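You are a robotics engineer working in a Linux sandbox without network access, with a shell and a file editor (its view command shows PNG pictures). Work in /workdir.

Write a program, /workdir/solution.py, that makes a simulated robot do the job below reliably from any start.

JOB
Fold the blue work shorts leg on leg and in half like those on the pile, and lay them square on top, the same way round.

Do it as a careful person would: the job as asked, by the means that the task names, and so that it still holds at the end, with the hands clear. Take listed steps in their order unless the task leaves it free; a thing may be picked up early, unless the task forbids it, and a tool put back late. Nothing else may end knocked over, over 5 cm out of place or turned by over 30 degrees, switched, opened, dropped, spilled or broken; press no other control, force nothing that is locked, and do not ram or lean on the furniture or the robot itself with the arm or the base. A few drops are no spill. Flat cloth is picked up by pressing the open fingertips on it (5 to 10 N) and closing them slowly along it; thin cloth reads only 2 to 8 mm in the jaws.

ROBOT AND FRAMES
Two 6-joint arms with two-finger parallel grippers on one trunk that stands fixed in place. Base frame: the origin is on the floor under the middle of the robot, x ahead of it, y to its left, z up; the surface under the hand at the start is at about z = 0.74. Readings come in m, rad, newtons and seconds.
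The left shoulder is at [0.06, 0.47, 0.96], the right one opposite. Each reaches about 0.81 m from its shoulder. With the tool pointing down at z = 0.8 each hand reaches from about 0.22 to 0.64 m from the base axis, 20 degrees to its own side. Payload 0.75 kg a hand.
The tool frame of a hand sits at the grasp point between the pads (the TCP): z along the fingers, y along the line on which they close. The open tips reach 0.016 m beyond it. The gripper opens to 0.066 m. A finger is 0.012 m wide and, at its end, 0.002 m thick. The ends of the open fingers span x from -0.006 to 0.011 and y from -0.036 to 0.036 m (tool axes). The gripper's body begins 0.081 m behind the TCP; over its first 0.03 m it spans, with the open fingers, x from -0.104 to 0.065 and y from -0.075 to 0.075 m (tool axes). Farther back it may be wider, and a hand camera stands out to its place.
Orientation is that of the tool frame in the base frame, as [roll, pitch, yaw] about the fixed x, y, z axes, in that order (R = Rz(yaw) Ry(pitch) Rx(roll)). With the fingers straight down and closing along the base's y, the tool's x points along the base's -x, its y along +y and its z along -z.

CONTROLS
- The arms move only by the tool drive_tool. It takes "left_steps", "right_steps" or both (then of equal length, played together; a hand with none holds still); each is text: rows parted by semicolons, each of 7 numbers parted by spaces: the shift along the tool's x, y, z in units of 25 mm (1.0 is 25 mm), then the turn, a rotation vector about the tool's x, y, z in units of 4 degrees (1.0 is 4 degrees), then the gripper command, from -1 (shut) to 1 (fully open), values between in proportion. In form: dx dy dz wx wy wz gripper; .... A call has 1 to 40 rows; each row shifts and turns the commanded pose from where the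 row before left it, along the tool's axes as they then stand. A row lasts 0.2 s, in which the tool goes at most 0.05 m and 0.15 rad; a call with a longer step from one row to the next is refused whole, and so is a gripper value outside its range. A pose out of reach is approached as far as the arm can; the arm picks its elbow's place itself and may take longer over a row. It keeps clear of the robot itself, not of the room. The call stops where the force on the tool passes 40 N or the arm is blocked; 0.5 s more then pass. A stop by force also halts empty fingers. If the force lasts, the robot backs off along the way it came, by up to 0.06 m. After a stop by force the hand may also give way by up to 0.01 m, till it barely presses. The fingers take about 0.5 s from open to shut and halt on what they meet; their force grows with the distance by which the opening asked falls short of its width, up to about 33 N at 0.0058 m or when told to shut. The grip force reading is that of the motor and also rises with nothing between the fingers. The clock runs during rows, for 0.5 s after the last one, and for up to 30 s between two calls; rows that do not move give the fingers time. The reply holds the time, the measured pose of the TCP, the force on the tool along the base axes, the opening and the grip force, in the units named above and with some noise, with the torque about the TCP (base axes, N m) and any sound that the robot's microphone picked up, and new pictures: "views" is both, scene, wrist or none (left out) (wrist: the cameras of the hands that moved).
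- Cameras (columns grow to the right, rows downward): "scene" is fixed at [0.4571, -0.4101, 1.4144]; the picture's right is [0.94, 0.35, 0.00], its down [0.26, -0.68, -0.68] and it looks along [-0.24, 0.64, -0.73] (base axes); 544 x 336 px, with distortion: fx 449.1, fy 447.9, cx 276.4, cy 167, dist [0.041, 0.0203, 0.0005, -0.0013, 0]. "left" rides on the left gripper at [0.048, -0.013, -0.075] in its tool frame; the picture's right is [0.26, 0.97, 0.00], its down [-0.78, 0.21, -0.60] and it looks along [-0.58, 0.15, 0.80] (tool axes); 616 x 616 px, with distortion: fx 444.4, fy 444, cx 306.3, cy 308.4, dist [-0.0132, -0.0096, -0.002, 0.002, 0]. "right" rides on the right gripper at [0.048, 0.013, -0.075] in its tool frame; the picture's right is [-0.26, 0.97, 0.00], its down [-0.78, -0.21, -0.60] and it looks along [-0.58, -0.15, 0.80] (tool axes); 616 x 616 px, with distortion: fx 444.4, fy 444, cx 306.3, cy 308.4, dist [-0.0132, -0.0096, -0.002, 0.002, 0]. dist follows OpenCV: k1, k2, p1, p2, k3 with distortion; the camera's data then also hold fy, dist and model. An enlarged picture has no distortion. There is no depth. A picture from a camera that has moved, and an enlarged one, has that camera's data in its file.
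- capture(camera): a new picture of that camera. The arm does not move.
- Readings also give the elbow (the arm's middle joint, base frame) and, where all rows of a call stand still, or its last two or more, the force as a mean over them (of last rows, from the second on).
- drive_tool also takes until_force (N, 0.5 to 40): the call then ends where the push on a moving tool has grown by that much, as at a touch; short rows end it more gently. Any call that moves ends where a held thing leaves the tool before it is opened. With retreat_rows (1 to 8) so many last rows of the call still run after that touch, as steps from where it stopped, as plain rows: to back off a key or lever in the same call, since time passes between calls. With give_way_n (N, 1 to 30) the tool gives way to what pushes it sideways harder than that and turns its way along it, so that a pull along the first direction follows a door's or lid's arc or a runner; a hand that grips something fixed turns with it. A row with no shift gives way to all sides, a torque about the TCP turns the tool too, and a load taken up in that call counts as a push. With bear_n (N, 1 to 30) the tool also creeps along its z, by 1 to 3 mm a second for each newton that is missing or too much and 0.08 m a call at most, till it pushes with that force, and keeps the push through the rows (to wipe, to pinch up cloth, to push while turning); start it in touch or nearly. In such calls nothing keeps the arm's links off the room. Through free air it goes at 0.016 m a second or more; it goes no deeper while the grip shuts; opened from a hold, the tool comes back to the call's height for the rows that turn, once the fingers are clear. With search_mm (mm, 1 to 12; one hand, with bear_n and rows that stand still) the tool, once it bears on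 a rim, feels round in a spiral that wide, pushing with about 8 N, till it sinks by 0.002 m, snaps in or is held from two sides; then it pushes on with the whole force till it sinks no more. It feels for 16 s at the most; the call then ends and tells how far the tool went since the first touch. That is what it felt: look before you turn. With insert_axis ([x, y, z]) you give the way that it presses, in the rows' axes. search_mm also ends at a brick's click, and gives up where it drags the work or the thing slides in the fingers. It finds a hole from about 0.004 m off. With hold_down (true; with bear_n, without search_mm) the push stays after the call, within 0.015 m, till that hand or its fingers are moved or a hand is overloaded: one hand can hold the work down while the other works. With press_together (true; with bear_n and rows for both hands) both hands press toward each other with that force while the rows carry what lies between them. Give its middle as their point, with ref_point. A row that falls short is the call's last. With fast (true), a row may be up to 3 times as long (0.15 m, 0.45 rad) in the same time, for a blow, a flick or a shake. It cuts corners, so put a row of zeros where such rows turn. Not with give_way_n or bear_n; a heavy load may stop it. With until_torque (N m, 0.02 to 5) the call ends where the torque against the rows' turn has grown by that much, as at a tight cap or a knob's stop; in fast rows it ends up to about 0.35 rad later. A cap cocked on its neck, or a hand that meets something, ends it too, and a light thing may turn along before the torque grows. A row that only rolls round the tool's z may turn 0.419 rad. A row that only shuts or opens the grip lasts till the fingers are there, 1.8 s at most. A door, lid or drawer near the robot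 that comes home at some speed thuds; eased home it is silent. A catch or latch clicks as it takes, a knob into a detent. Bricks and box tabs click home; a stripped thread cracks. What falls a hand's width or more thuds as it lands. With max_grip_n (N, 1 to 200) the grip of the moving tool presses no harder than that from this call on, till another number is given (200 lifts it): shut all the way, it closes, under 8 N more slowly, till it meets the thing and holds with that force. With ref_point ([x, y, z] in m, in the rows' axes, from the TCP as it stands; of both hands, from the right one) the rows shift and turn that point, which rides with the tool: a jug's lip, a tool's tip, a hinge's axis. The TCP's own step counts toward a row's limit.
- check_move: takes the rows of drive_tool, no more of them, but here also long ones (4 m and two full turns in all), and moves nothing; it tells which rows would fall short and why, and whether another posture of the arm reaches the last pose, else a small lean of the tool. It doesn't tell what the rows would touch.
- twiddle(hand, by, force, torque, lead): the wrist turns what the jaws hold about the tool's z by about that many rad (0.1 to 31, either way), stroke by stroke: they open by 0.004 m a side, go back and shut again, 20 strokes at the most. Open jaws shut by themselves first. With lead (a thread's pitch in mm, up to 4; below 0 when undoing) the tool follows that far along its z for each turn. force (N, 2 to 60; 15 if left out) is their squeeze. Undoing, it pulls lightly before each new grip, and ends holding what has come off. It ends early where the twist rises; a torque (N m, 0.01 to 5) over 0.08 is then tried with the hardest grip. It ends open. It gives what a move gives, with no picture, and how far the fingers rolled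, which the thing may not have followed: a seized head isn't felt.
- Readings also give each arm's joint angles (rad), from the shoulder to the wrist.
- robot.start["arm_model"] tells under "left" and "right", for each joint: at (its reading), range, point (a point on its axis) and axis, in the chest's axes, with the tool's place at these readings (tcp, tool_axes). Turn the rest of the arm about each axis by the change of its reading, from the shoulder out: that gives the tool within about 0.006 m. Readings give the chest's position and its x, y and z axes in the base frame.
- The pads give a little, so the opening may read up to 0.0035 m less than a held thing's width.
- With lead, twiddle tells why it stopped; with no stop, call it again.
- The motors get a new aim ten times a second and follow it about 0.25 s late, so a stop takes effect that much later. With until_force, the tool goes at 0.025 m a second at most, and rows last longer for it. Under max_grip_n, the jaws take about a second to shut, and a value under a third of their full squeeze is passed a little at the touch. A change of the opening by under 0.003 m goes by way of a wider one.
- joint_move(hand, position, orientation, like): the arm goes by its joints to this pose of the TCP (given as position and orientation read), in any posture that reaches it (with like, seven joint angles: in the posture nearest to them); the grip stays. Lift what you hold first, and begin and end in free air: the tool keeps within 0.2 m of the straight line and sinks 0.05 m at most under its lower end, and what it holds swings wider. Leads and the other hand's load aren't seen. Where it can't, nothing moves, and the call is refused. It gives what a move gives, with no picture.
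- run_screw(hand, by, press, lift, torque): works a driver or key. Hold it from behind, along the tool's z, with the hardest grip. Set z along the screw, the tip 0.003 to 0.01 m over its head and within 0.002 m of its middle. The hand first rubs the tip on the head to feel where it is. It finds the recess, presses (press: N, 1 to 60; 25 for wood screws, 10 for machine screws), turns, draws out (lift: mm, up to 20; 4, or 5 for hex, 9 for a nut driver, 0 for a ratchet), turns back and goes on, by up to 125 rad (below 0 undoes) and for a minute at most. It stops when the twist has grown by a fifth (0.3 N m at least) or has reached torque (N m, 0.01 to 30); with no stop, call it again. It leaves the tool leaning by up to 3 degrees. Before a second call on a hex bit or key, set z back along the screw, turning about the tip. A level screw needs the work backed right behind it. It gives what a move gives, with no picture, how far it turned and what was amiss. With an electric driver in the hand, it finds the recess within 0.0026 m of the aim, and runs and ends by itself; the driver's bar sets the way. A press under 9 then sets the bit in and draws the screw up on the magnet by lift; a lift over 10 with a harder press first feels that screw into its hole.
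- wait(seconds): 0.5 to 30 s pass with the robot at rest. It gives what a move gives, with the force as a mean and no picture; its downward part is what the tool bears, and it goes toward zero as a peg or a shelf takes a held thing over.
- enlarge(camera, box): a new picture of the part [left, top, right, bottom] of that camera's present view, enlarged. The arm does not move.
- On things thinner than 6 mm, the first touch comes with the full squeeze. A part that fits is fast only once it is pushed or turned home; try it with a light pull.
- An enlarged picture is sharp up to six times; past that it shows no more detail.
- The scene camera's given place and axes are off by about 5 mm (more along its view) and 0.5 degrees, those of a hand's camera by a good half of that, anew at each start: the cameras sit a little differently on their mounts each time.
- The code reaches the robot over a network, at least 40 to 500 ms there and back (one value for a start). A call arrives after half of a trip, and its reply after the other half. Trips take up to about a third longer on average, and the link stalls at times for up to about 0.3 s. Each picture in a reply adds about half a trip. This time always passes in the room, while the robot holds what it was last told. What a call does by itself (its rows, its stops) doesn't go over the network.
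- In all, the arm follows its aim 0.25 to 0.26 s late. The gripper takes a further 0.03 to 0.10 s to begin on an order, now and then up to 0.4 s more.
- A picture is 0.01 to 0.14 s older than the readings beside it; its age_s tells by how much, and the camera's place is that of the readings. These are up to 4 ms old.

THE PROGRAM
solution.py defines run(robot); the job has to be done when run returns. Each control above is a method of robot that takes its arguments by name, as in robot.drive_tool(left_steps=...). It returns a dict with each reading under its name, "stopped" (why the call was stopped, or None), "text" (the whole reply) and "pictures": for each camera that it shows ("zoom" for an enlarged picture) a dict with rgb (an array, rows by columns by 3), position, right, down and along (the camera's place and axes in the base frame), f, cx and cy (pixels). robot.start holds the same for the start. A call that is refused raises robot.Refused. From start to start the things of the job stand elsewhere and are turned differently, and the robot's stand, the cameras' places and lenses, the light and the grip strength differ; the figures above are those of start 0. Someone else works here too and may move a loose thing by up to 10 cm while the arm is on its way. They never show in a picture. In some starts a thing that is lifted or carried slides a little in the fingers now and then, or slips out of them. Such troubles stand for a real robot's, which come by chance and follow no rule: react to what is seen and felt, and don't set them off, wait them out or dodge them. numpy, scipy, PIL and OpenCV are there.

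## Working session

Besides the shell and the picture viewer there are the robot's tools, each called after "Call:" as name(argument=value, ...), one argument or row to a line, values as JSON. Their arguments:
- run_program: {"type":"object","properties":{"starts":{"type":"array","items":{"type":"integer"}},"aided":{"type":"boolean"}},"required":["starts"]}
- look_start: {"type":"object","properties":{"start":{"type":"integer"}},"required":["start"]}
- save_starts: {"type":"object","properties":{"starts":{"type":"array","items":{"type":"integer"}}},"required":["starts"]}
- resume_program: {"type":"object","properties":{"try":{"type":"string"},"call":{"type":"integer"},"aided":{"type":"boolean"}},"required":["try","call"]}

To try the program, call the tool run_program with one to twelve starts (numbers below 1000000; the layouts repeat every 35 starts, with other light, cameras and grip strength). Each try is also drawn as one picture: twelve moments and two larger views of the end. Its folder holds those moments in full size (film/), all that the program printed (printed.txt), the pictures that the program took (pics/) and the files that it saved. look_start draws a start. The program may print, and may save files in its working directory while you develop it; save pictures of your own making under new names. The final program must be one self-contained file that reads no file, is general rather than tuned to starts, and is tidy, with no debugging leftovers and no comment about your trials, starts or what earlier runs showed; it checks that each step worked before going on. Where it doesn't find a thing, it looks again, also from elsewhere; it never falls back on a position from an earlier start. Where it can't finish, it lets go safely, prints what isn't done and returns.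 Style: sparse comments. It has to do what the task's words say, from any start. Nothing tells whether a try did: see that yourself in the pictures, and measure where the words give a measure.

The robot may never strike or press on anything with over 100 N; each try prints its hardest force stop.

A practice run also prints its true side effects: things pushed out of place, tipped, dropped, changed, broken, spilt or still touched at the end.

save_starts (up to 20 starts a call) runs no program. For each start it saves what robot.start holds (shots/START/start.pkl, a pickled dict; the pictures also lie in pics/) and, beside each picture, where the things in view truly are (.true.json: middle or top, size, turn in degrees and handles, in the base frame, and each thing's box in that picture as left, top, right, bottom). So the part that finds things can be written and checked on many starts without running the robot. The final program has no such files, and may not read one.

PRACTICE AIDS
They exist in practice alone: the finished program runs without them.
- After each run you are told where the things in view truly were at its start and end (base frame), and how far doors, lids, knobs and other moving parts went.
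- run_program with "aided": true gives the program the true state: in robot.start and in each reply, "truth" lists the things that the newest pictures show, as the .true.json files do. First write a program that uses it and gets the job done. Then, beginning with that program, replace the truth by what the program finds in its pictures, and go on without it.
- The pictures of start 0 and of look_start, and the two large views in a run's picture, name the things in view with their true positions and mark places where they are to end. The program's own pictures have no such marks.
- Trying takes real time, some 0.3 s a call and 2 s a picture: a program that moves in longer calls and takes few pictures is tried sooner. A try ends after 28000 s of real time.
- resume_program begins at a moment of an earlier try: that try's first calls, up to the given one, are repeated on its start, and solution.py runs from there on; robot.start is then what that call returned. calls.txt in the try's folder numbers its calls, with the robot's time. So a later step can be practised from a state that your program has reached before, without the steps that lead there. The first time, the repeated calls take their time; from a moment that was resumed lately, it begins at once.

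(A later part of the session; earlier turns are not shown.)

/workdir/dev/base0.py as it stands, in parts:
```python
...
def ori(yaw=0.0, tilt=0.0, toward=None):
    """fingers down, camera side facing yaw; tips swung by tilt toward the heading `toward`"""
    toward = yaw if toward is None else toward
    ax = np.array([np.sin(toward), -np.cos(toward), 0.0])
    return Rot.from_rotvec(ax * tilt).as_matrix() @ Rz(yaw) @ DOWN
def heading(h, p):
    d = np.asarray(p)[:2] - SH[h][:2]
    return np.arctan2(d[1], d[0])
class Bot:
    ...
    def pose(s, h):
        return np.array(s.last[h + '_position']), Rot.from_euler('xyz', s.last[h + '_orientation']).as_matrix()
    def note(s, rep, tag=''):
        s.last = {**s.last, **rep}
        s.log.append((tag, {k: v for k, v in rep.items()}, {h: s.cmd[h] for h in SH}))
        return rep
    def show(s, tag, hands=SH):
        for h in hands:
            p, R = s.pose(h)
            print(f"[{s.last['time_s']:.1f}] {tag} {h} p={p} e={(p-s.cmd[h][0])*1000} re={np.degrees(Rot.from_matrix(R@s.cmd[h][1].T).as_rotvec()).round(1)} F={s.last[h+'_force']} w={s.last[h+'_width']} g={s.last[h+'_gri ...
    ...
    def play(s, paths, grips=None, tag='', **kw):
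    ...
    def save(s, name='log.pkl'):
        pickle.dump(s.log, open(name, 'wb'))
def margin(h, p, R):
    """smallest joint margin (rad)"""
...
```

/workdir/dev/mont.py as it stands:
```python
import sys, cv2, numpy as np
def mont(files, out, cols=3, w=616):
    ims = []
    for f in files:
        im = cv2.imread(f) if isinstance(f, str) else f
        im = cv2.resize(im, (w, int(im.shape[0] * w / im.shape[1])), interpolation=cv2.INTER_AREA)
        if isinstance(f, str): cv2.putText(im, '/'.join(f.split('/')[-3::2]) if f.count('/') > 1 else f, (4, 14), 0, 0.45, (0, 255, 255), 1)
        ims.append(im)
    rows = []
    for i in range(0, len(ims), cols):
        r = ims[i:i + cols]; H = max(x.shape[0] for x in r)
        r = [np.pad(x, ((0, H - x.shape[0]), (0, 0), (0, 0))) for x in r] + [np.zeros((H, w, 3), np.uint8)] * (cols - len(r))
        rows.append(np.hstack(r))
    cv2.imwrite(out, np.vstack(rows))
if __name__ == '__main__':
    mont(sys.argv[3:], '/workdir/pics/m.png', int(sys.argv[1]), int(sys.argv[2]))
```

View /workdir/pics/m.png

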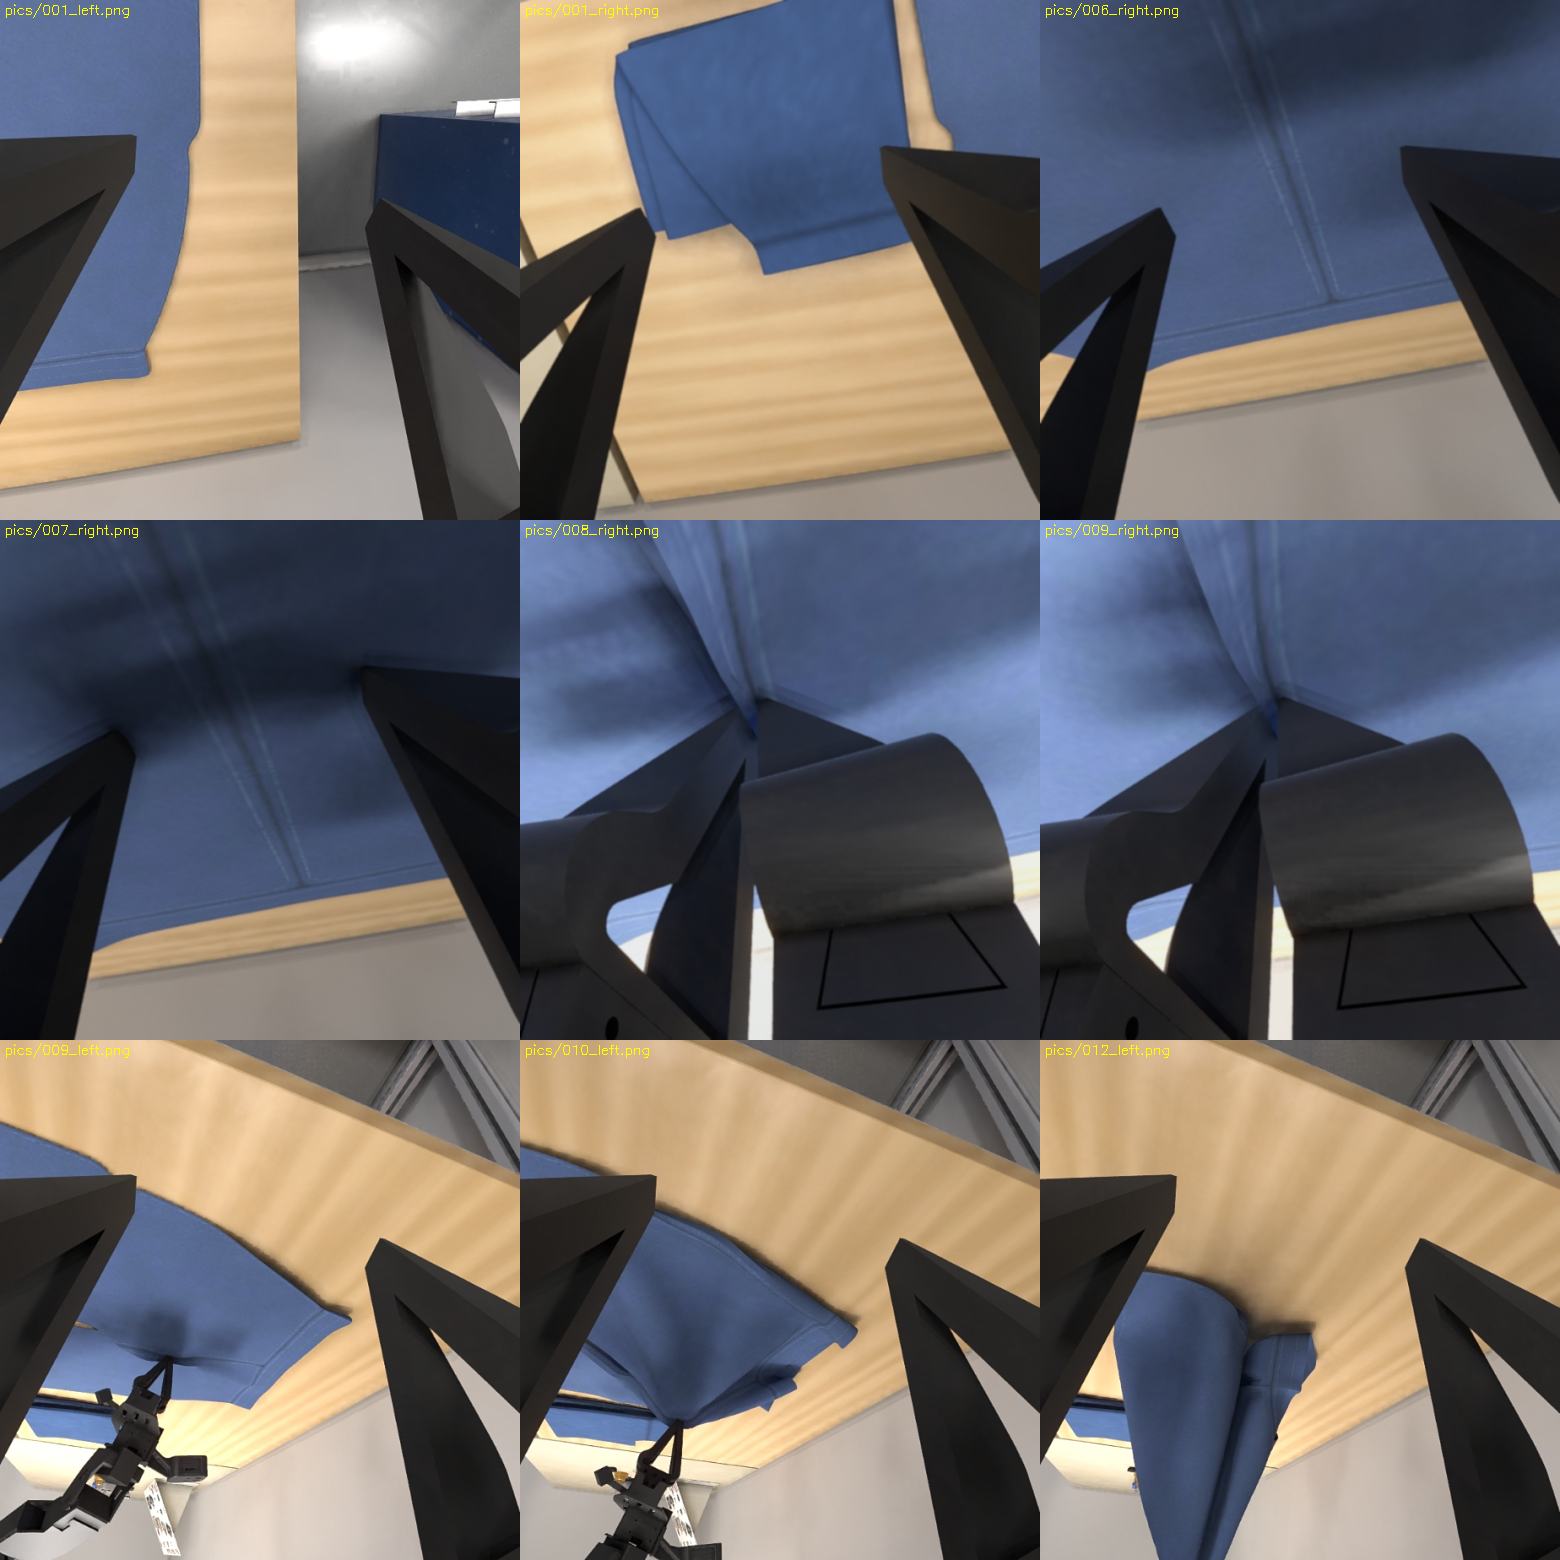

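```bash
which gcc cc g++ clang tcc rustc go; cd /workdir/dev && cat > viz.py <<'EOF'
import json, cv2, numpy as np, pickle, glob, os
from mont import mont
def load(path):
    c = json.load(open(path.replace('.png', '.json')))
    for k in ('position', 'right', 'down', 'along', 'dist'):
        if k in c: c[k] = np.array(c[k], float)
    c['rgb'] = cv2.imread(path)[:, :, ::-1].copy()
    return c
def project(c, P):
    d = P - c['position']
    z = d @ c['along']; zz = np.maximum(z, 1e-6)
    x = d @ c['right'] / zz; y = d @ c['down'] / zz
    k1, k2, p1, p2, k3 = c.get('dist', np.zeros(5)); r2 = x * x + y * y
    ok = (z > 0.01) & (r2 < 1.3)
    s = 1 + k1 * r2 + k2 * r2 ** 2
    u = c['cx'] + c['f'] * (x * s + 2 * p1 * x * y + p2 * (r2 + 2 * x * x))
    v = c['cy'] + c.get('fy', c['f']) * (y * s + p1 * (r2 + 2 * y * y) + 2 * p2 * x * y)
    return np.where(ok, u, -99), np.where(ok, v, -99)
def top(c, z=0.743, box=(0.0, 0.95, -0.9, 0.6), res=0.002, grid=True):
    xs = np.arange(box[1], box[0], -res); ys = np.arange(box[3], box[2], -res)
    X, Y = np.meshgrid(xs, ys, indexing='ij')
    u, v = project(c, np.stack([X, Y, np.full_like(X, z)], -1))
    im = cv2.remap(c['rgb'][:, :, ::-1], u.astype('f4'), v.astype('f4'), cv2.INTER_LINEAR)
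    if grid:
        for x in np.arange(np.ceil(box[0] * 10) / 10, box[1], 0.1):
            r = int(round((box[1] - x) / res)); im[r:r + 1, ::4] = (0, 255, 0); cv2.putText(im, f'{x:.1f}', (0, r), 0, 0.4, (0, 255, 0))
        for y in np.arange(np.ceil(box[2] * 10) / 10, box[3], 0.1):
            r = int(round((box[3] - y) / res)); im[::4, r:r + 1] = (0, 255, 0); cv2.putText(im, f'{y:.1f}', (r, im.shape[0] - 3), 0, 0.4, (0, 255, 0))
    return im
EOF
python3 -c "
from viz import *
f=['../shots/5/pics/000_scene.png','../shots/14/pics/000_scene.png','../shots/16/pics/000_scene.png','../shots/2/pics/000_scene.png','../runs/005_start11/pics/001_left.png','../runs/005_start11/pics/001_right.png']
mont([top(load(x)) for x in f],'../pics/m.png',2,750)"
```

```text
which: no gcc in (/usr/local/sbin:/usr/local/bin:/usr/sbin:/usr/bin:/sbin:/bin)
which: no cc in (/usr/local/sbin:/usr/local/bin:/usr/sbin:/usr/bin:/sbin:/bin)
which: no g++ in (/usr/local/sbin:/usr/local/bin:/usr/sbin:/usr/bin:/sbin:/bin)
which: no clang in (/usr/local/sbin:/usr/local/bin:/usr/sbin:/usr/bin:/sbin:/bin)
which: no tcc in (/usr/local/sbin:/usr/local/bin:/usr/sbin:/usr/bin:/sbin:/bin)
which: no rustc in (/usr/local/sbin:/usr/local/bin:/usr/sbin:/usr/bin:/sbin:/bin)
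which: no go in (/usr/local/sbin:/usr/local/bin:/usr/sbin:/usr/bin:/sbin:/bin)
```

View /workdir/pics/m.png

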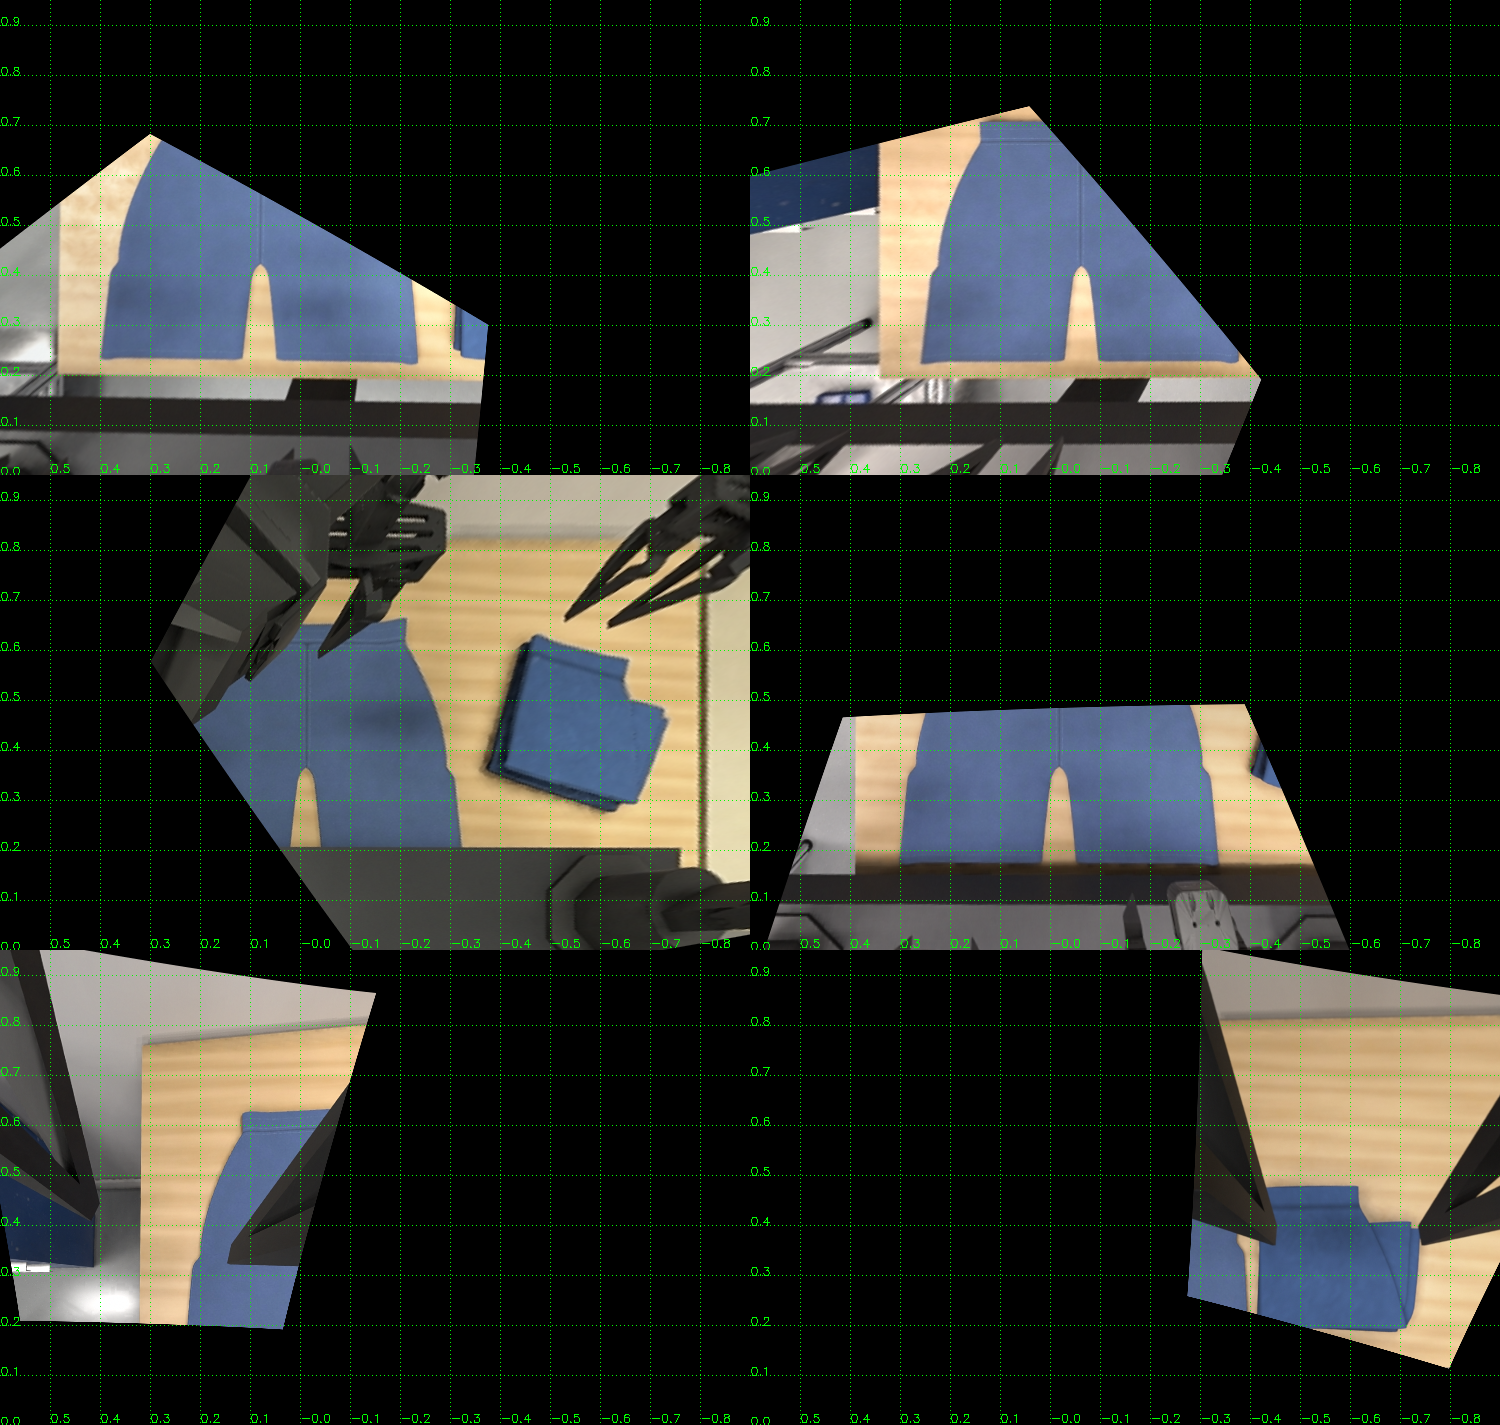

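```bash
cd /workdir/dev && python3 - <<'EOF'
import pickle
d={i:tuple(pickle.load(open(f'../shots/{i}/start.pkl','rb'))['left_position']) for i in range(35)}
open('ids.py','w').write('IDS = '+repr(d)+'''
def which(robot):
    p = np.array(robot.start['left_position'])
    return min(IDS, key=lambda i: np.linalg.norm(p - IDS[i]))
''')
EOF
cat > base1.py <<'EOF'
TABLE = 0.74
def tcp(tip, R): return np.asarray(tip, float) - 0.016 * R[:, 2]
def lean(h, tip, R, need=0.07):
    """swing the tips outward until the pose is in reach"""
    hd = heading(h, tip); ax = np.array([np.sin(hd), -np.cos(hd), 0.0]); best = None
    for t in np.arange(0, 1.5, 0.02):
        Q = Rot.from_rotvec(ax * t).as_matrix() @ R
        m = margin(h, tcp(tip, Q), Q)
        if best is None or m > best[0]: best = (m, Q)
        if m >= need: break
    if best[0] < 0.02: print('UNREACHABLE', h, tip, best[0])
    return best[1]
def pinch_ori(h, xy, yaw, least=0.0):
    tip = np.array([xy[0], xy[1], TABLE - 0.025]); best = None
    for t in np.arange(least, 0.8, 0.02):
        R = ori(yaw, t); m = margin(h, tcp(tip, R), R)
        if best is None or m > best[0]: best = (m, R, t)
        if m > 0.12: break
    print('pinch', h, xy, 'margin %.2f tilt %.2f' % (best[0], best[2]))
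    return best[1]
class B(Bot):
    def tip(s, h):
        p, R = s.cmd[h]; return p + 0.016 * R[:, 2]
    def check(s, rep):
        for l in rep['text'].split('\n'):
            if 'reach' in l or 'stop' in l or 'sound' in l or 'left the' in l: print('   !!', l)
    def go(s, ways, step=0.035, turn=0.13, grips=None, hold=0, tag='go', **kw):
        """ways: hand -> list of (tip, R); equal lengths"""
        paths = {h: [] for h in ways}
        cur = {h: (s.tip(h), s.cmd[h][1]) for h in ways}
        for k in range(len(next(iter(ways.values())))):
            n = 1
            for h in ways:
                p, R = ways[h][k]
                n = max(n, int(np.ceil(np.linalg.norm(np.array(p) - cur[h][0]) / step - 1e-6)), int(np.ceil(Rot.from_matrix(cur[h][1].T @ R).magnitude() / turn)))
            for h in ways:
                p, R = ways[h][k]; p = np.array(p, float); p0, R0 = cur[h]; w = Rot.from_matrix(R0.T @ R).as_rotvec()
                for t in np.arange(1, n + 1) / n:
                    Q = R0 @ Rot.from_rotvec(w * t).as_matrix(); q = tcp(p0 + (p - p0) * t, Q)
                    if margin(h, q, Q) < 0.01: print('   LOW MARGIN', h, q, margin(h, q, Q))
                    paths[h].append((q, Q))
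                cur[h] = (p, R)
        for h in ways: paths[h] += [paths[h][-1]] * hold
        n = len(paths[h])
        rep = s.play(paths, {h: [g] * n for h, g in grips.items()} if grips else None, tag=tag, **kw); s.check(rep); s.show(tag, list(ways)); s.truth(rep)
        return rep
    def truth(s, rep):
        for t in rep.get('truth') or []:
            if 'corners' in t:
                s.C = np.array(t['corners']); print('   corners', t['corners'], t['top_z'])
            else: s.pile = t
    def pinch(s, spots, opening=1.0, depth=0.025, z=TABLE, n=6, **kw):
        """spots: hand -> (xy, R)"""
        s.go({h: [([*xy, z + 0.06], R), ([*xy, z + 0.02], R)] for h, (xy, R) in spots.items()}, grips={h: opening for h in spots}, step=0.04, tag='hover')
        paths = {h: [(tcp([*xy, zz], R), R) for zz in [z + 0.005, z - 0.01, z - depth] + [z - depth] * (n + 2)] for h, (xy, R) in spots.items()}
        G = [opening] * 4 + list(np.linspace(opening, -1, n + 1)[1:]) + [-1]
        rep = s.play(paths, {h: G for h in spots}, tag='pinch', **kw); s.check(rep); s.show('pinch', list(spots)); s.truth(rep)
    def release(s, hands, opening=0.3, **kw):
        rep = s.play({h: [s.cmd[h]] * 2 for h in hands}, {h: [opening] * 2 for h in hands}, tag='open', **kw); s.check(rep)
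EOF
cat > e3.py <<'EOF'
def run(robot):
    b = B(robot); t0 = time.time(); me = which(robot); b.truth(robot.start); b.note(robot.start, 'start')
    try: exp(b, me)
    finally:
        print('real', time.time() - t0); b.save()
def exp(b, me):
    xc, yc = (b.C[0][0] + b.C[1][0]) / 2, (b.C[0][1] + b.C[3][1]) / 2
    watch = ([0.36, -0.22, 1.05], ori(1.2, -0.15))
    both = dict(views='both')
    def W(ways): return {'left': ways, 'right': [watch] * len(ways)}
    if me in (6, 9):
        op = 1.0 if me == 6 else 0.3
        xy = (xc + 0.215, yc + (0.158 if me == 6 else 0.17)); R = pinch_ori('left', xy, -0.15)
        b.go(W([([*xy, 0.9], R)]))
        b.pinch({'left': (xy, R)}, opening=op)
        end = np.array([xc + 0.20, yc - 0.145, 0.785]); Re = lean('left', end, ori(-0.7, 0.6), 0.03)
        b.go(W([([xy[0], xy[1] - 0.03, 0.82], R), ([xy[0] - 0.01, yc, 0.90], ori(-0.5, 0.9))]), **both)
        b.go(W([(end, Re)]), **both)
        b.release(['left'])
        b.go(W([(end + [-0.03, 0.03, 0.10], Re), ([0.42, 0.25, 1.05], ori(-1.0, -0.1))]), **both)
    if me == 20:
        xy = (xc - 0.205, yc + 0.28); R = ori(0, -0.3)
        b.go(W([([*xy, 0.95], R)]))
        b.pinch({'left': (xy, R)}, opening=0.3)
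        end = np.array([xc - 0.20, yc - 0.285, 0.775]); Re = lean('left', end, ori(-1.2, 0.2), 0.05)
        b.go(W([([xy[0] + 0.03, xy[1] - 0.04, 0.85], ori(0, -0.1)), ([xy[0] + 0.07, yc, 0.96], ori(-0.6, 0.1))]), **both)
        b.go(W([(end, Re)]), **both)
        b.release(['left'])
        b.go(W([(end + [0.03, 0.03, 0.10], Re), ([0.42, 0.25, 1.05], ori(-1.0, -0.1))]), **both)
    if me == 10:
        xy = (xc - 0.02, yc + 0.245); R = pinch_ori('left', xy, 0)
        b.go(W([([*xy, 0.9], R)]))
        b.pinch({'left': (xy, R)}, opening=0.5)
        b.go(W([([xy[0], xy[1] + 0.02, 0.765], R), ([xy[0], xy[1] + 0.16, 0.765], R)]), step=0.025, **both)
        b.go(W([([xy[0], xy[1] + 0.16, 0.75], R)]))
        b.release(['left'])
        b.go(W([([xy[0], xy[1] + 0.16, 0.85], R), ([0.42, 0.25, 1.05], ori(-1.0, -0.1))]), **both)
EOF
cat base0.py base1.py ids.py e3.py > ../solution.py
```

```text
(no output)
```

Call:
run_program(
  starts=[6,9,20,10],
  aided=true,
)

```text
start 6: the program ran to its end; ended at 25 s after 7 calls; force stops 0; side effects: none; picture: runs/006_start6/film.png
truly, at the start (base frame, m): blue work shorts middle [0.418, 0.09, 0.743]
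truly, at the end (base frame, m): blue work shorts middle [0.453, 0.031, 0.746]; folded work shorts middle [0.405, -0.454, 0.764], turned -93.0 degrees; folded work shorts middle [0.384, -0.45, 0.748], turned -96.0 degrees
rs [[0.18, -0.227, 0.746], [0.659, -0.105, 0.75], [0.66, 0.288, 0.746], [0.18, 0.407, 0.746]] 0.757
pinch left (np.float64(0.6345), np.float64(0.248)) margin 0.13 tilt 0.22
[2.8] go left p=[0.6257 0.2446 0.918 ] e=[-5.3475 -3.9218  2.3856] re=[-0.4  0.3  0. ] F=[-12.1, 4.5, -2.9] w=0.0663 g=0.1 stop=None
[2.8] go right p=[ 0.3624 -0.2162  1.0536] e=[  1.5336   1.5715 -12.2203] re=[-0.7  1.3 -0.2] F=[-0.6, -1.0, -4.3] w=0.0661 g=0.1 stop=None
   corners [[0.18, -0.227, 0.746], [0.659, -0.105, 0.75], [0.66, 0.288, 0.746], [0.18, 0.407, 0.746]] 0.757
[4.5] hover left p=[0.6291 0.2438 0.7823] e=[-1.9475 -4.7218  6.6856] re=[-0.6 -0.2  0.1] F=[2.5, -0.2, 2.8] w=0.0663 g=0.1 stop=None
   corners [[0.18, -0.227, 0.746], [0.659, -0.105, 0.75], [0.66, 0.288, 0.746], [0.18, 0.407, 0.746]] 0.757
[13.6] pinch left p=[0.6424 0.2442 0.759 ] e=[11.3525 -4.3218 28.3856] re=[-1.4 -2.6  0.5] F=[-5.2, 3.8, 19.2] w=0.0068 g=17.8 stop=None
   corners [[0.188, -0.22, 0.744], [0.666, -0.095, 0.749], [0.669, 0.258, 0.744], [0.205, 0.418, 0.743]] 0.758
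UNREACHABLE left [ 0.6195 -0.055   0.785 ] 0.006072310654702928
[16.5] go left p=[0.6105 0.0978 0.885 ] e=[ -3.0011   1.7912 -24.9458] re=[1.3 2.4 0.8] F=[7.3, -5.7, -2.1] w=0.0039 g=32.6 stop=None
[16.5] go right p=[ 0.3632 -0.2168  1.0583] e=[ 2.3336  0.9715 -7.5203] re=[-0.2  0.9 -0.2] F=[1.1, 2.0, -1.3] w=0.0661 g=0.1 stop=None
   corners [[0.188, -0.22, 0.744], [0.666, -0.095, 0.749], [0.477, 0.316, 0.741], [0.346, 0.414, 0.743]] 0.901
   LOW MARGIN left [ 0.6087 -0.0455  0.792 ] 0.00607231065470315
[19.2] go left p=[ 0.6092 -0.0413  0.7929] e=[0.5251 4.2061 0.9226] re=[0.3 0.7 0.6] F=[-0.9, 3.6, 6.4] w=0.004 g=33.0 stop=None
[19.2] go right p=[ 0.3633 -0.2169  1.0588] e=[ 2.4336  0.8715 -7.0203] re=[-0.2  0.9 -0.2] F=[1.8, 2.4, 0.0] w=0.0661 g=0.0 stop=None
   corners [[0.188, -0.22, 0.744], [0.666, -0.096, 0.749], [0.43, 0.369, 0.744], [0.235, 0.183, 0.745]] 0.812
   !! left hand out of reach, approached as far as the arm can: row 5 (row 5: the arm can't take that pose from this posture; short by 0.03 m and 0.105 rad)
[24.0] go left p=[ 0.5764 -0.013   0.8677] e=[ 155.537  -261.6559 -198.2201] re=[-51.9 -43.6  15.9] F=[3.7, -2.0, -6.8] w=0.0431 g=0.2 stop=None
[24.0] go right p=[ 0.3633 -0.217   1.0597] e=[ 2.4336  0.7715 -6.1203] re=[-0.2  0.7 -0.2] F=[1.8, 1.3, -0.6] w=0.0661 g=0.0 stop=None
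   corners [[0.188, -0.22, 0.744], [0.666, -0.096, 0.749], [0.43, 0.369, 0.744], [0.236, 0.183, 0.745]] 0.784
real 161.53511786460876

start 9: the program ran to its end; ended at 20 s after 7 calls; force stops 0; side effects: none; picture: runs/006_start9/film.png
truly, at the start (base frame, m): blue work shorts middle [0.418, 0.09, 0.743]
truly, at the end (base frame, m): blue work shorts middle [0.448, 0.031, 0.746]; folded work shorts middle [0.343, -0.44, 0.764], turned -85.0 degrees; folded work shorts middle [0.324, -0.441, 0.748], turned -87.0 degrees
corners [[0.18, -0.227, 0.746], [0.659, -0.105, 0.75], [0.66, 0.288, 0.746], [0.18, 0.407, 0.746]] 0.757
pinch left (np.float64(0.6345), np.float64(0.26)) margin 0.13 tilt 0.20
[2.6] go left p=[0.629  0.259  0.9176] e=[-2.357  -1.475   1.9189] re=[-0.2  0.2  0.2] F=[-11.5, 3.9, -3.1] w=0.0657 g=0.2 stop=None
[2.6] go right p=[ 0.3616 -0.2146  1.0595] e=[ 0.7336  3.1715 -6.3203] re=[ 0.   0.8 -0.3] F=[6.4, 5.6, 1.8] w=0.0661 g=0.1 stop=None
   corners [[0.18, -0.227, 0.746], [0.659, -0.105, 0.75], [0.66, 0.288, 0.746], [0.18, 0.407, 0.746]] 0.757
[4.0] hover left p=[0.6335 0.2575 0.7837] e=[ 2.143  -2.975   8.0189] re=[-0.5 -0.2 -0.2] F=[1.1, -0.6, 2.4] w=0.043 g=0.0 stop=None
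   corners [[0.18, -0.227, 0.746], [0.659, -0.105, 0.75], [0.66, 0.288, 0.746], [0.18, 0.407, 0.746]] 0.757
[12.0] pinch left p=[0.6445 0.256  0.76  ] e=[13.143  -4.475  29.3189] re=[-1.2 -2.7  0. ] F=[-6.8, 3.4, 17.9] w=0.0071 g=8.9 stop=None
   corners [[0.187, -0.222, 0.744], [0.665, -0.099, 0.749], [0.667, 0.266, 0.746], [0.196, 0.414, 0.744]] 0.757
UNREACHABLE left [ 0.6195 -0.055   0.785 ] 0.006072310654702928
[14.6] go left p=[0.6138 0.0984 0.8834] e=[  0.2989   2.3912 -26.5458] re=[1.3 2.1 0.6] F=[7.6, -5.8, -3.4] w=0.0054 g=4.5 stop=None
[14.6] go right p=[ 0.3614 -0.2169  1.0607] e=[ 0.5336  0.8715 -5.1203] re=[-0.1  0.9 -0.2] F=[1.9, 2.2, 0.4] w=0.0661 g=0.1 stop=None
   corners [[0.187, -0.222, 0.744], [0.666, -0.098, 0.749], [0.665, 0.114, 0.763], [0.327, 0.408, 0.744]] 0.89
   LOW MARGIN left [ 0.6087 -0.0455  0.792 ] 0.006072310654702928
[16.5] go left p=[ 0.6109 -0.0411  0.7903] e=[ 2.2251  4.4061 -1.6774] re=[0.8 0.5 0.6] F=[-1.3, 3.1, 5.5] w=0.0054 g=4.0 stop=None
[16.5] go right p=[ 0.3611 -0.217   1.0611] e=[ 0.2336  0.7715 -4.7203] re=[-0.1  0.9 -0.2] F=[2.8, 2.1, 1.5] w=0.0661 g=0.0 stop=None
   corners [[0.187, -0.222, 0.744], [0.666, -0.099, 0.749], [0.408, 0.365, 0.744], [0.408, 0.365, 0.744]] 0.8
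   !! left hand out of reach, approached as far as the arm can: row 5 (row 5: the arm can't take that pose from this posture; short by 0.03 m and 0.105 rad)
[20.1] go left p=[ 0.5779 -0.0121  0.8684] e=[ 157.037  -260.7559 -197.5201] re=[-51.6 -43.9  15.5] F=[3.3, -2.7, -7.0] w=0.0432 g=0.1 stop=None
[20.1] go right p=[ 0.361  -0.2173  1.0613] e=[ 0.1336  0.4715 -4.5203] re=[-0.1  0.9 -0.2] F=[2.5, 3.2, 0.2] w=0.0661 g=0.0 stop=None
   corners [[0.187, -0.222, 0.744], [0.666, -0.099, 0.749], [0.409, 0.364, 0.744], [0.409, 0.364, 0.744]] 0.776
real 143.47619080543518

start 20: the program ran to its end; ended at 22 s after 7 calls; force stops 1, the hardest at 50 N; side effects: none; picture: runs/006_start20/film.png
truly, at the start (base frame, m): blue work shorts middle [0.418, 0.09, 0.743]; folded work shorts middle [0.353, -0.455, 0.764], turned -92.0 degrees; folded work shorts middle [0.333, -0.454, 0.748], turned -95.0 degrees
truly, at the end (base frame, m): blue work shorts middle [0.418, 0.09, 0.742]; folded work shorts middle [0.353, -0.455, 0.764], turned -92.0 degrees; folded work shorts middle [0.333, -0.454, 0.748], turned -95.0 degrees
1 -0.  -0.1] F=[4.4, -2.8, 1.3] w=0.0661 g=0.0 stop=None
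[2.8] go right p=[ 0.362  -0.2173  1.0538] e=[  1.1336   0.4715 -12.0203] re=[-0.7  1.4 -0.3] F=[-0.6, 0.8, -3.3] w=0.0661 g=0.2 stop=None
   corners [[0.18, -0.227, 0.746], [0.659, -0.105, 0.75], [0.66, 0.288, 0.746], [0.18, 0.407, 0.746]] 0.757
[4.9] hover left p=[0.225  0.3666 0.7836] e=[ 5.7717 -3.4     8.3146] re=[-0.6 -1.1 -0. ] F=[2.1, -0.7, 1.5] w=0.0431 g=0.0 stop=None
   corners [[0.18, -0.227, 0.746], [0.659, -0.105, 0.75], [0.66, 0.288, 0.746], [0.18, 0.407, 0.746]] 0.757
   !! stops so far: 1, the hardest at 50 N
   !! stopped in row 4 (left hand): the force on the tool passed its limit at 50 N (the readings are from after the stop); the commanded pose is now the measured one
[6.9] pinch left p=[0.2248 0.3666 0.7591] e=[ 5.5717 -3.4    28.8146] re=[-0.6 -1.  -0.2] F=[0.5, 0.5, 4.7] w=0.043 g=0.1 stop=stopped in row 4 (left hand): the force on the tool passed its limit at 50 N (the readings are from after the stop); the commanded pose is now the measured one
   corners [[0.18, -0.228, 0.745], [0.659, -0.106, 0.749], [0.66, 0.289, 0.746], [0.181, 0.407, 0.747]] 0.757
   !! stops so far: 1, the hardest at 50 N
[10.5] go left p=[0.2805 0.094  1.0102] e=[-2.6817  3.0981 34.2799] re=[-0.3 -1.3  0.1] F=[-3.5, 7.0, -3.3] w=0.0001 g=25.4 stop=None
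[10.5] go right p=[ 0.3627 -0.2177  1.0555] e=[  1.8336   0.0715 -10.3203] re=[-0.6  1.2 -0.1] F=[-1.2, -1.5, -2.0] w=0.0661 g=0.1 stop=None
   corners [[0.18, -0.228, 0.745], [0.659, -0.106, 0.749], [0.66, 0.289, 0.745], [0.18, 0.407, 0.744]] 0.756
   !! stops so far: 1, the hardest at 50 N
[14.0] go left p=[ 0.2221 -0.1858  0.8228] e=[ 4.6001  2.7005 33.3171] re=[ 0.6 -1.  -0. ] F=[-3.9, 15.8, 1.3] w=0.0001 g=25.5 stop=None
[14.0] go right p=[ 0.3627 -0.2177  1.0556] e=[  1.8336   0.0715 -10.2203] re=[-0.6  1.2 -0.1] F=[-1.4, -0.7, -0.6] w=0.0661 g=0.1 stop=None
   corners [[0.18, -0.228, 0.745], [0.659, -0.106, 0.749], [0.66, 0.289, 0.745], [0.18, 0.407, 0.744]] 0.756
   !! stops so far: 1, the hardest at 50 N
   !! stops so far: 1, the hardest at 50 N
[21.1] go left p=[0.4189 0.2451 1.0898] e=[-1.963  -3.5559 23.8799] re=[-0.   0.4 -0.2] F=[-2.5, 1.9, -3.7] w=0.0433 g=0.2 stop=None
[21.1] go right p=[ 0.3628 -0.2176  1.0556] e=[  1.9336   0.1715 -10.2203] re=[-0.6  1.2 -0.1] F=[-0.2, 0.3, -0.2] w=0.0661 g=0.0 stop=None
   corners [[0.18, -0.228, 0.745], [0.659, -0.106, 0.749], [0.66, 0.289, 0.745], [0.18, 0.407, 0.744]] 0.756
real 44.74337148666382

start 10: the program ran to its end; ended at 21 s after 7 calls; force stops 0; side effects: none; picture: runs/006_start10/film.png
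truly, at the start (base frame, m): blue work shorts middle [0.418, -0.01, 0.743]
truly, at the end (base frame, m): blue work shorts middle [0.408, 0.163, 0.74]
   corners [[0.18, -0.327, 0.746], [0.659, -0.205, 0.75], [0.66, 0.188, 0.746], [0.18, 0.307, 0.746]] 0.757
pinch left (np.float64(0.39949999999999997), np.float64(0.235)) margin 0.59 tilt 0.00
[2.7] go left p=[0.4002 0.2323 0.9231] e=[ 0.7 -2.7  7.1] re=[-0.5 -0.6  0. ] F=[1.6, -1.6, 3.1] w=0.066 g=0.0 stop=None
[2.7] go right p=[ 0.3635 -0.2129  1.0589] e=[ 2.6336  4.8715 -6.9203] re=[-0.1  0.8 -0.1] F=[6.7, 6.3, 2.2] w=0.0658 g=0.1 stop=None
   corners [[0.18, -0.327, 0.746], [0.659, -0.205, 0.75], [0.66, 0.188, 0.746], [0.18, 0.307, 0.746]] 0.757
[4.4] hover left p=[0.4025 0.2322 0.7847] e=[ 3.  -2.8  8.7] re=[-0.6 -0.6 -0.1] F=[1.1, -1.5, 1.9] w=0.0501 g=0.1 stop=None
   corners [[0.18, -0.327, 0.746], [0.659, -0.205, 0.75], [0.66, 0.188, 0.746], [0.18, 0.307, 0.746]] 0.757
[12.4] pinch left p=[0.412  0.227  0.7584] e=[12.5 -8.  27.4] re=[-2.2 -2.5 -0.3] F=[-8.9, 7.0, 32.5] w=0.0081 g=12.7 stop=None
   corners [[0.185, -0.321, 0.745], [0.655, -0.199, 0.749], [0.66, 0.196, 0.745], [0.212, 0.319, 0.742]] 0.761
[14.9] go left p=[0.3963 0.3908 0.7745] e=[-3.2 -4.2 -6.5] re=[-0.6  1.2 -0.2] F=[6.2, -2.8, -4.0] w=0.0062 g=5.5 stop=None
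[14.9] go right p=[ 0.3627 -0.2156  1.0599] e=[ 1.8336  2.1715 -5.9203] re=[-0.2  0.9 -0.1] F=[2.3, 2.5, 0.2] w=0.0658 g=0.1 stop=None
   corners [[0.183, -0.164, 0.745], [0.645, -0.03, 0.749], [0.642, 0.365, 0.745], [0.186, 0.408, 0.73]] 0.773
[16.4] go left p=[0.4018 0.3906 0.772 ] e=[ 2.3 -4.4  6. ] re=[-1.  -0.5 -0.1] F=[2.1, -1.2, 2.7] w=0.0061 g=5.3 stop=None
[16.4] go right p=[ 0.3626 -0.2157  1.0601] e=[ 1.7336  2.0715 -5.7203] re=[-0.2  0.7 -0.1] F=[2.8, 3.9, 1.3] w=0.0658 g=0.1 stop=None
   corners [[0.183, -0.164, 0.745], [0.644, -0.029, 0.749], [0.642, 0.365, 0.745], [0.186, 0.405, 0.741]] 0.77
[20.8] go left p=[0.4193 0.2501 1.0656] e=[-1.563   1.4441 -0.3201] re=[-0.7  0.1  0.5] F=[-7.6, 5.3, -3.9] w=0.0432 g=0.0 stop=None
[20.8] go right p=[ 0.3626 -0.2159  1.0604] e=[ 1.7336  1.8715 -5.4203] re=[-0.2  0.7 -0.2] F=[2.8, 1.2, 1.0] w=0.0658 g=0.0 stop=None
   corners [[0.183, -0.164, 0.745], [0.645, -0.029, 0.749], [0.642, 0.365, 0.745], [0.186, 0.413, 0.714]] 0.756
real 144.06497955322266
```

```bash
cd /workdir/runs; for s in 6 9 10; do ls 006_start$s/pics/*.png | grep -v 000 | tr '\n' ' '; done; python3 ../dev/mont.py 4 480 006_start6/pics/004_{scene,left,right}.png 006_start6/pics/005_scene.png 006_start6/pics/005_{left,right}.png 006_start6/pics/007_{scene,right}.png 006_start9/pics/004_{scene,right}.png 006_start9/pics/007_{scene,right}.png 006_start10/pics/004_{scene,right}.png 006_start10/pics/007_{scene,left}.png
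```

```text
006_start6/pics/005_left.png 006_start6/pics/005_right.png 006_start6/pics/005_scene.png 006_start6/pics/006_left.png 006_start6/pics/006_right.png 006_start6/pics/006_scene.png 006_start6/pics/008_left.png 006_start6/pics/008_right.png 006_start6/pics/008_scene.png 006_start9/pics/005_left.png 006_start9/pics/005_right.png 006_start9/pics/005_scene.png 006_start9/pics/006_left.png 006_start9/pics/006_right.png 006_start9/pics/006_scene.png 006_start9/pics/008_left.png 006_start9/pics/008_right.png 006_start9/pics/008_scene.png 006_start10/pics/005_left.png 006_start10/pics/005_right.png 006_start10/pics/005_scene.png 006_start10/pics/008_left.png 006_start10/pics/008_right.png 006_start10/pics/008_scene.png [ WARN:0@0.021] global loadsave.cpp:275 findDecoder imread_('006_start6/pics/004_scene.png'): can't open/read file: check file path/integrity
Traceback (most recent call last):
  File "/workdir/runs/../dev/mont.py", line 16, in <module>
    mont(sys.argv[3:], '/workdir/pics/m.png', int(sys.argv[1]), int(sys.argv[2]))
    ~~~~^^^^^^^^^^^^^^^^^^^^^^^^^^^^^^^^^^^^^^^^^^^^^^^^^^^^^^^^^^^^^^^^^^^^^^^^^
  File "/workdir/runs/../dev/mont.py", line 6, in mont
    im = cv2.resize(im, (w, int(im.shape[0] * w / im.shape[1])), interpolation=cv2.INTER_AREA)
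                                ^^^^^^^^
AttributeError: 'NoneType' object has no attribute 'shape'
```

View /workdir/pics/m.png

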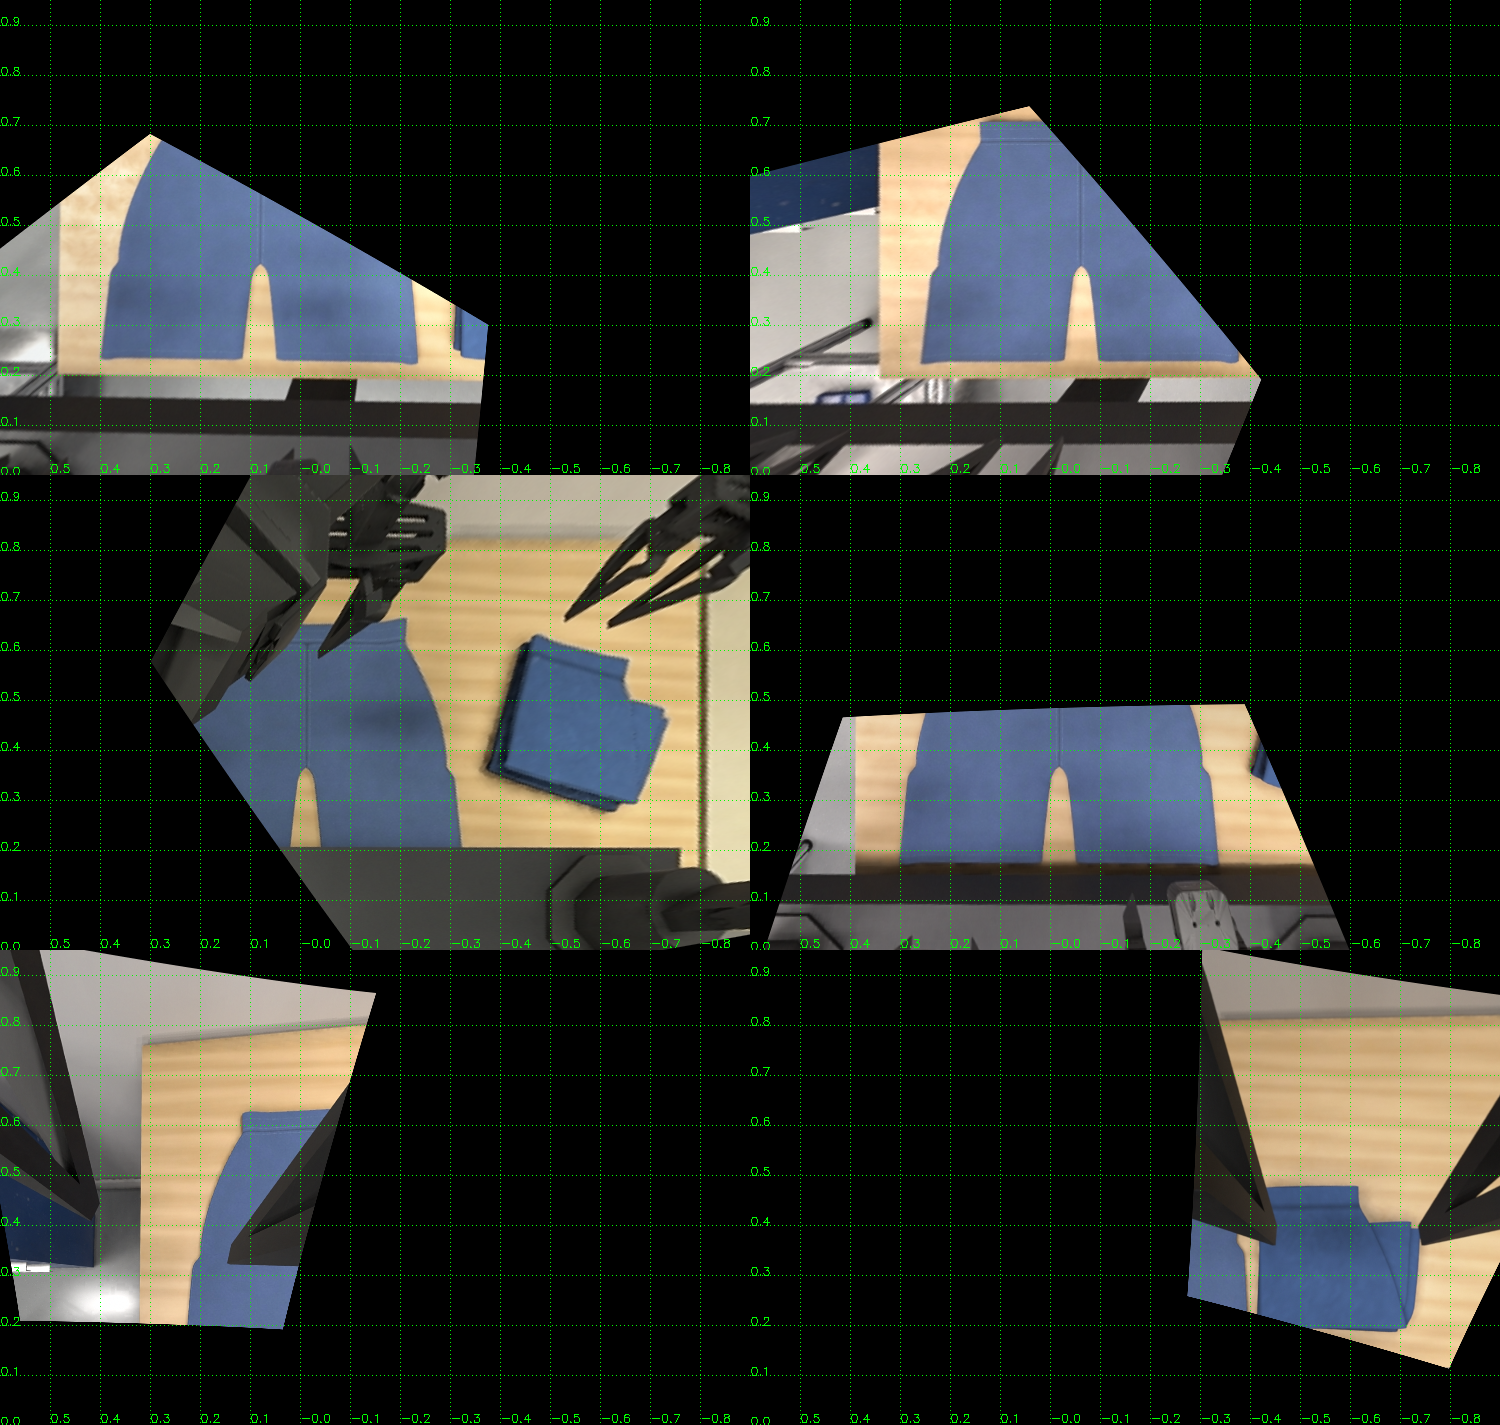

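```bash
cd /workdir/runs; python3 ../dev/mont.py 4 440 006_start6/pics/{005_right,006_right,008_right,008_scene}.png 006_start9/pics/{005_right,006_right,008_right,008_scene}.png 006_start10/pics/{005_right,008_left,005_scene,008_scene}.png
```

```text
(no output)
```

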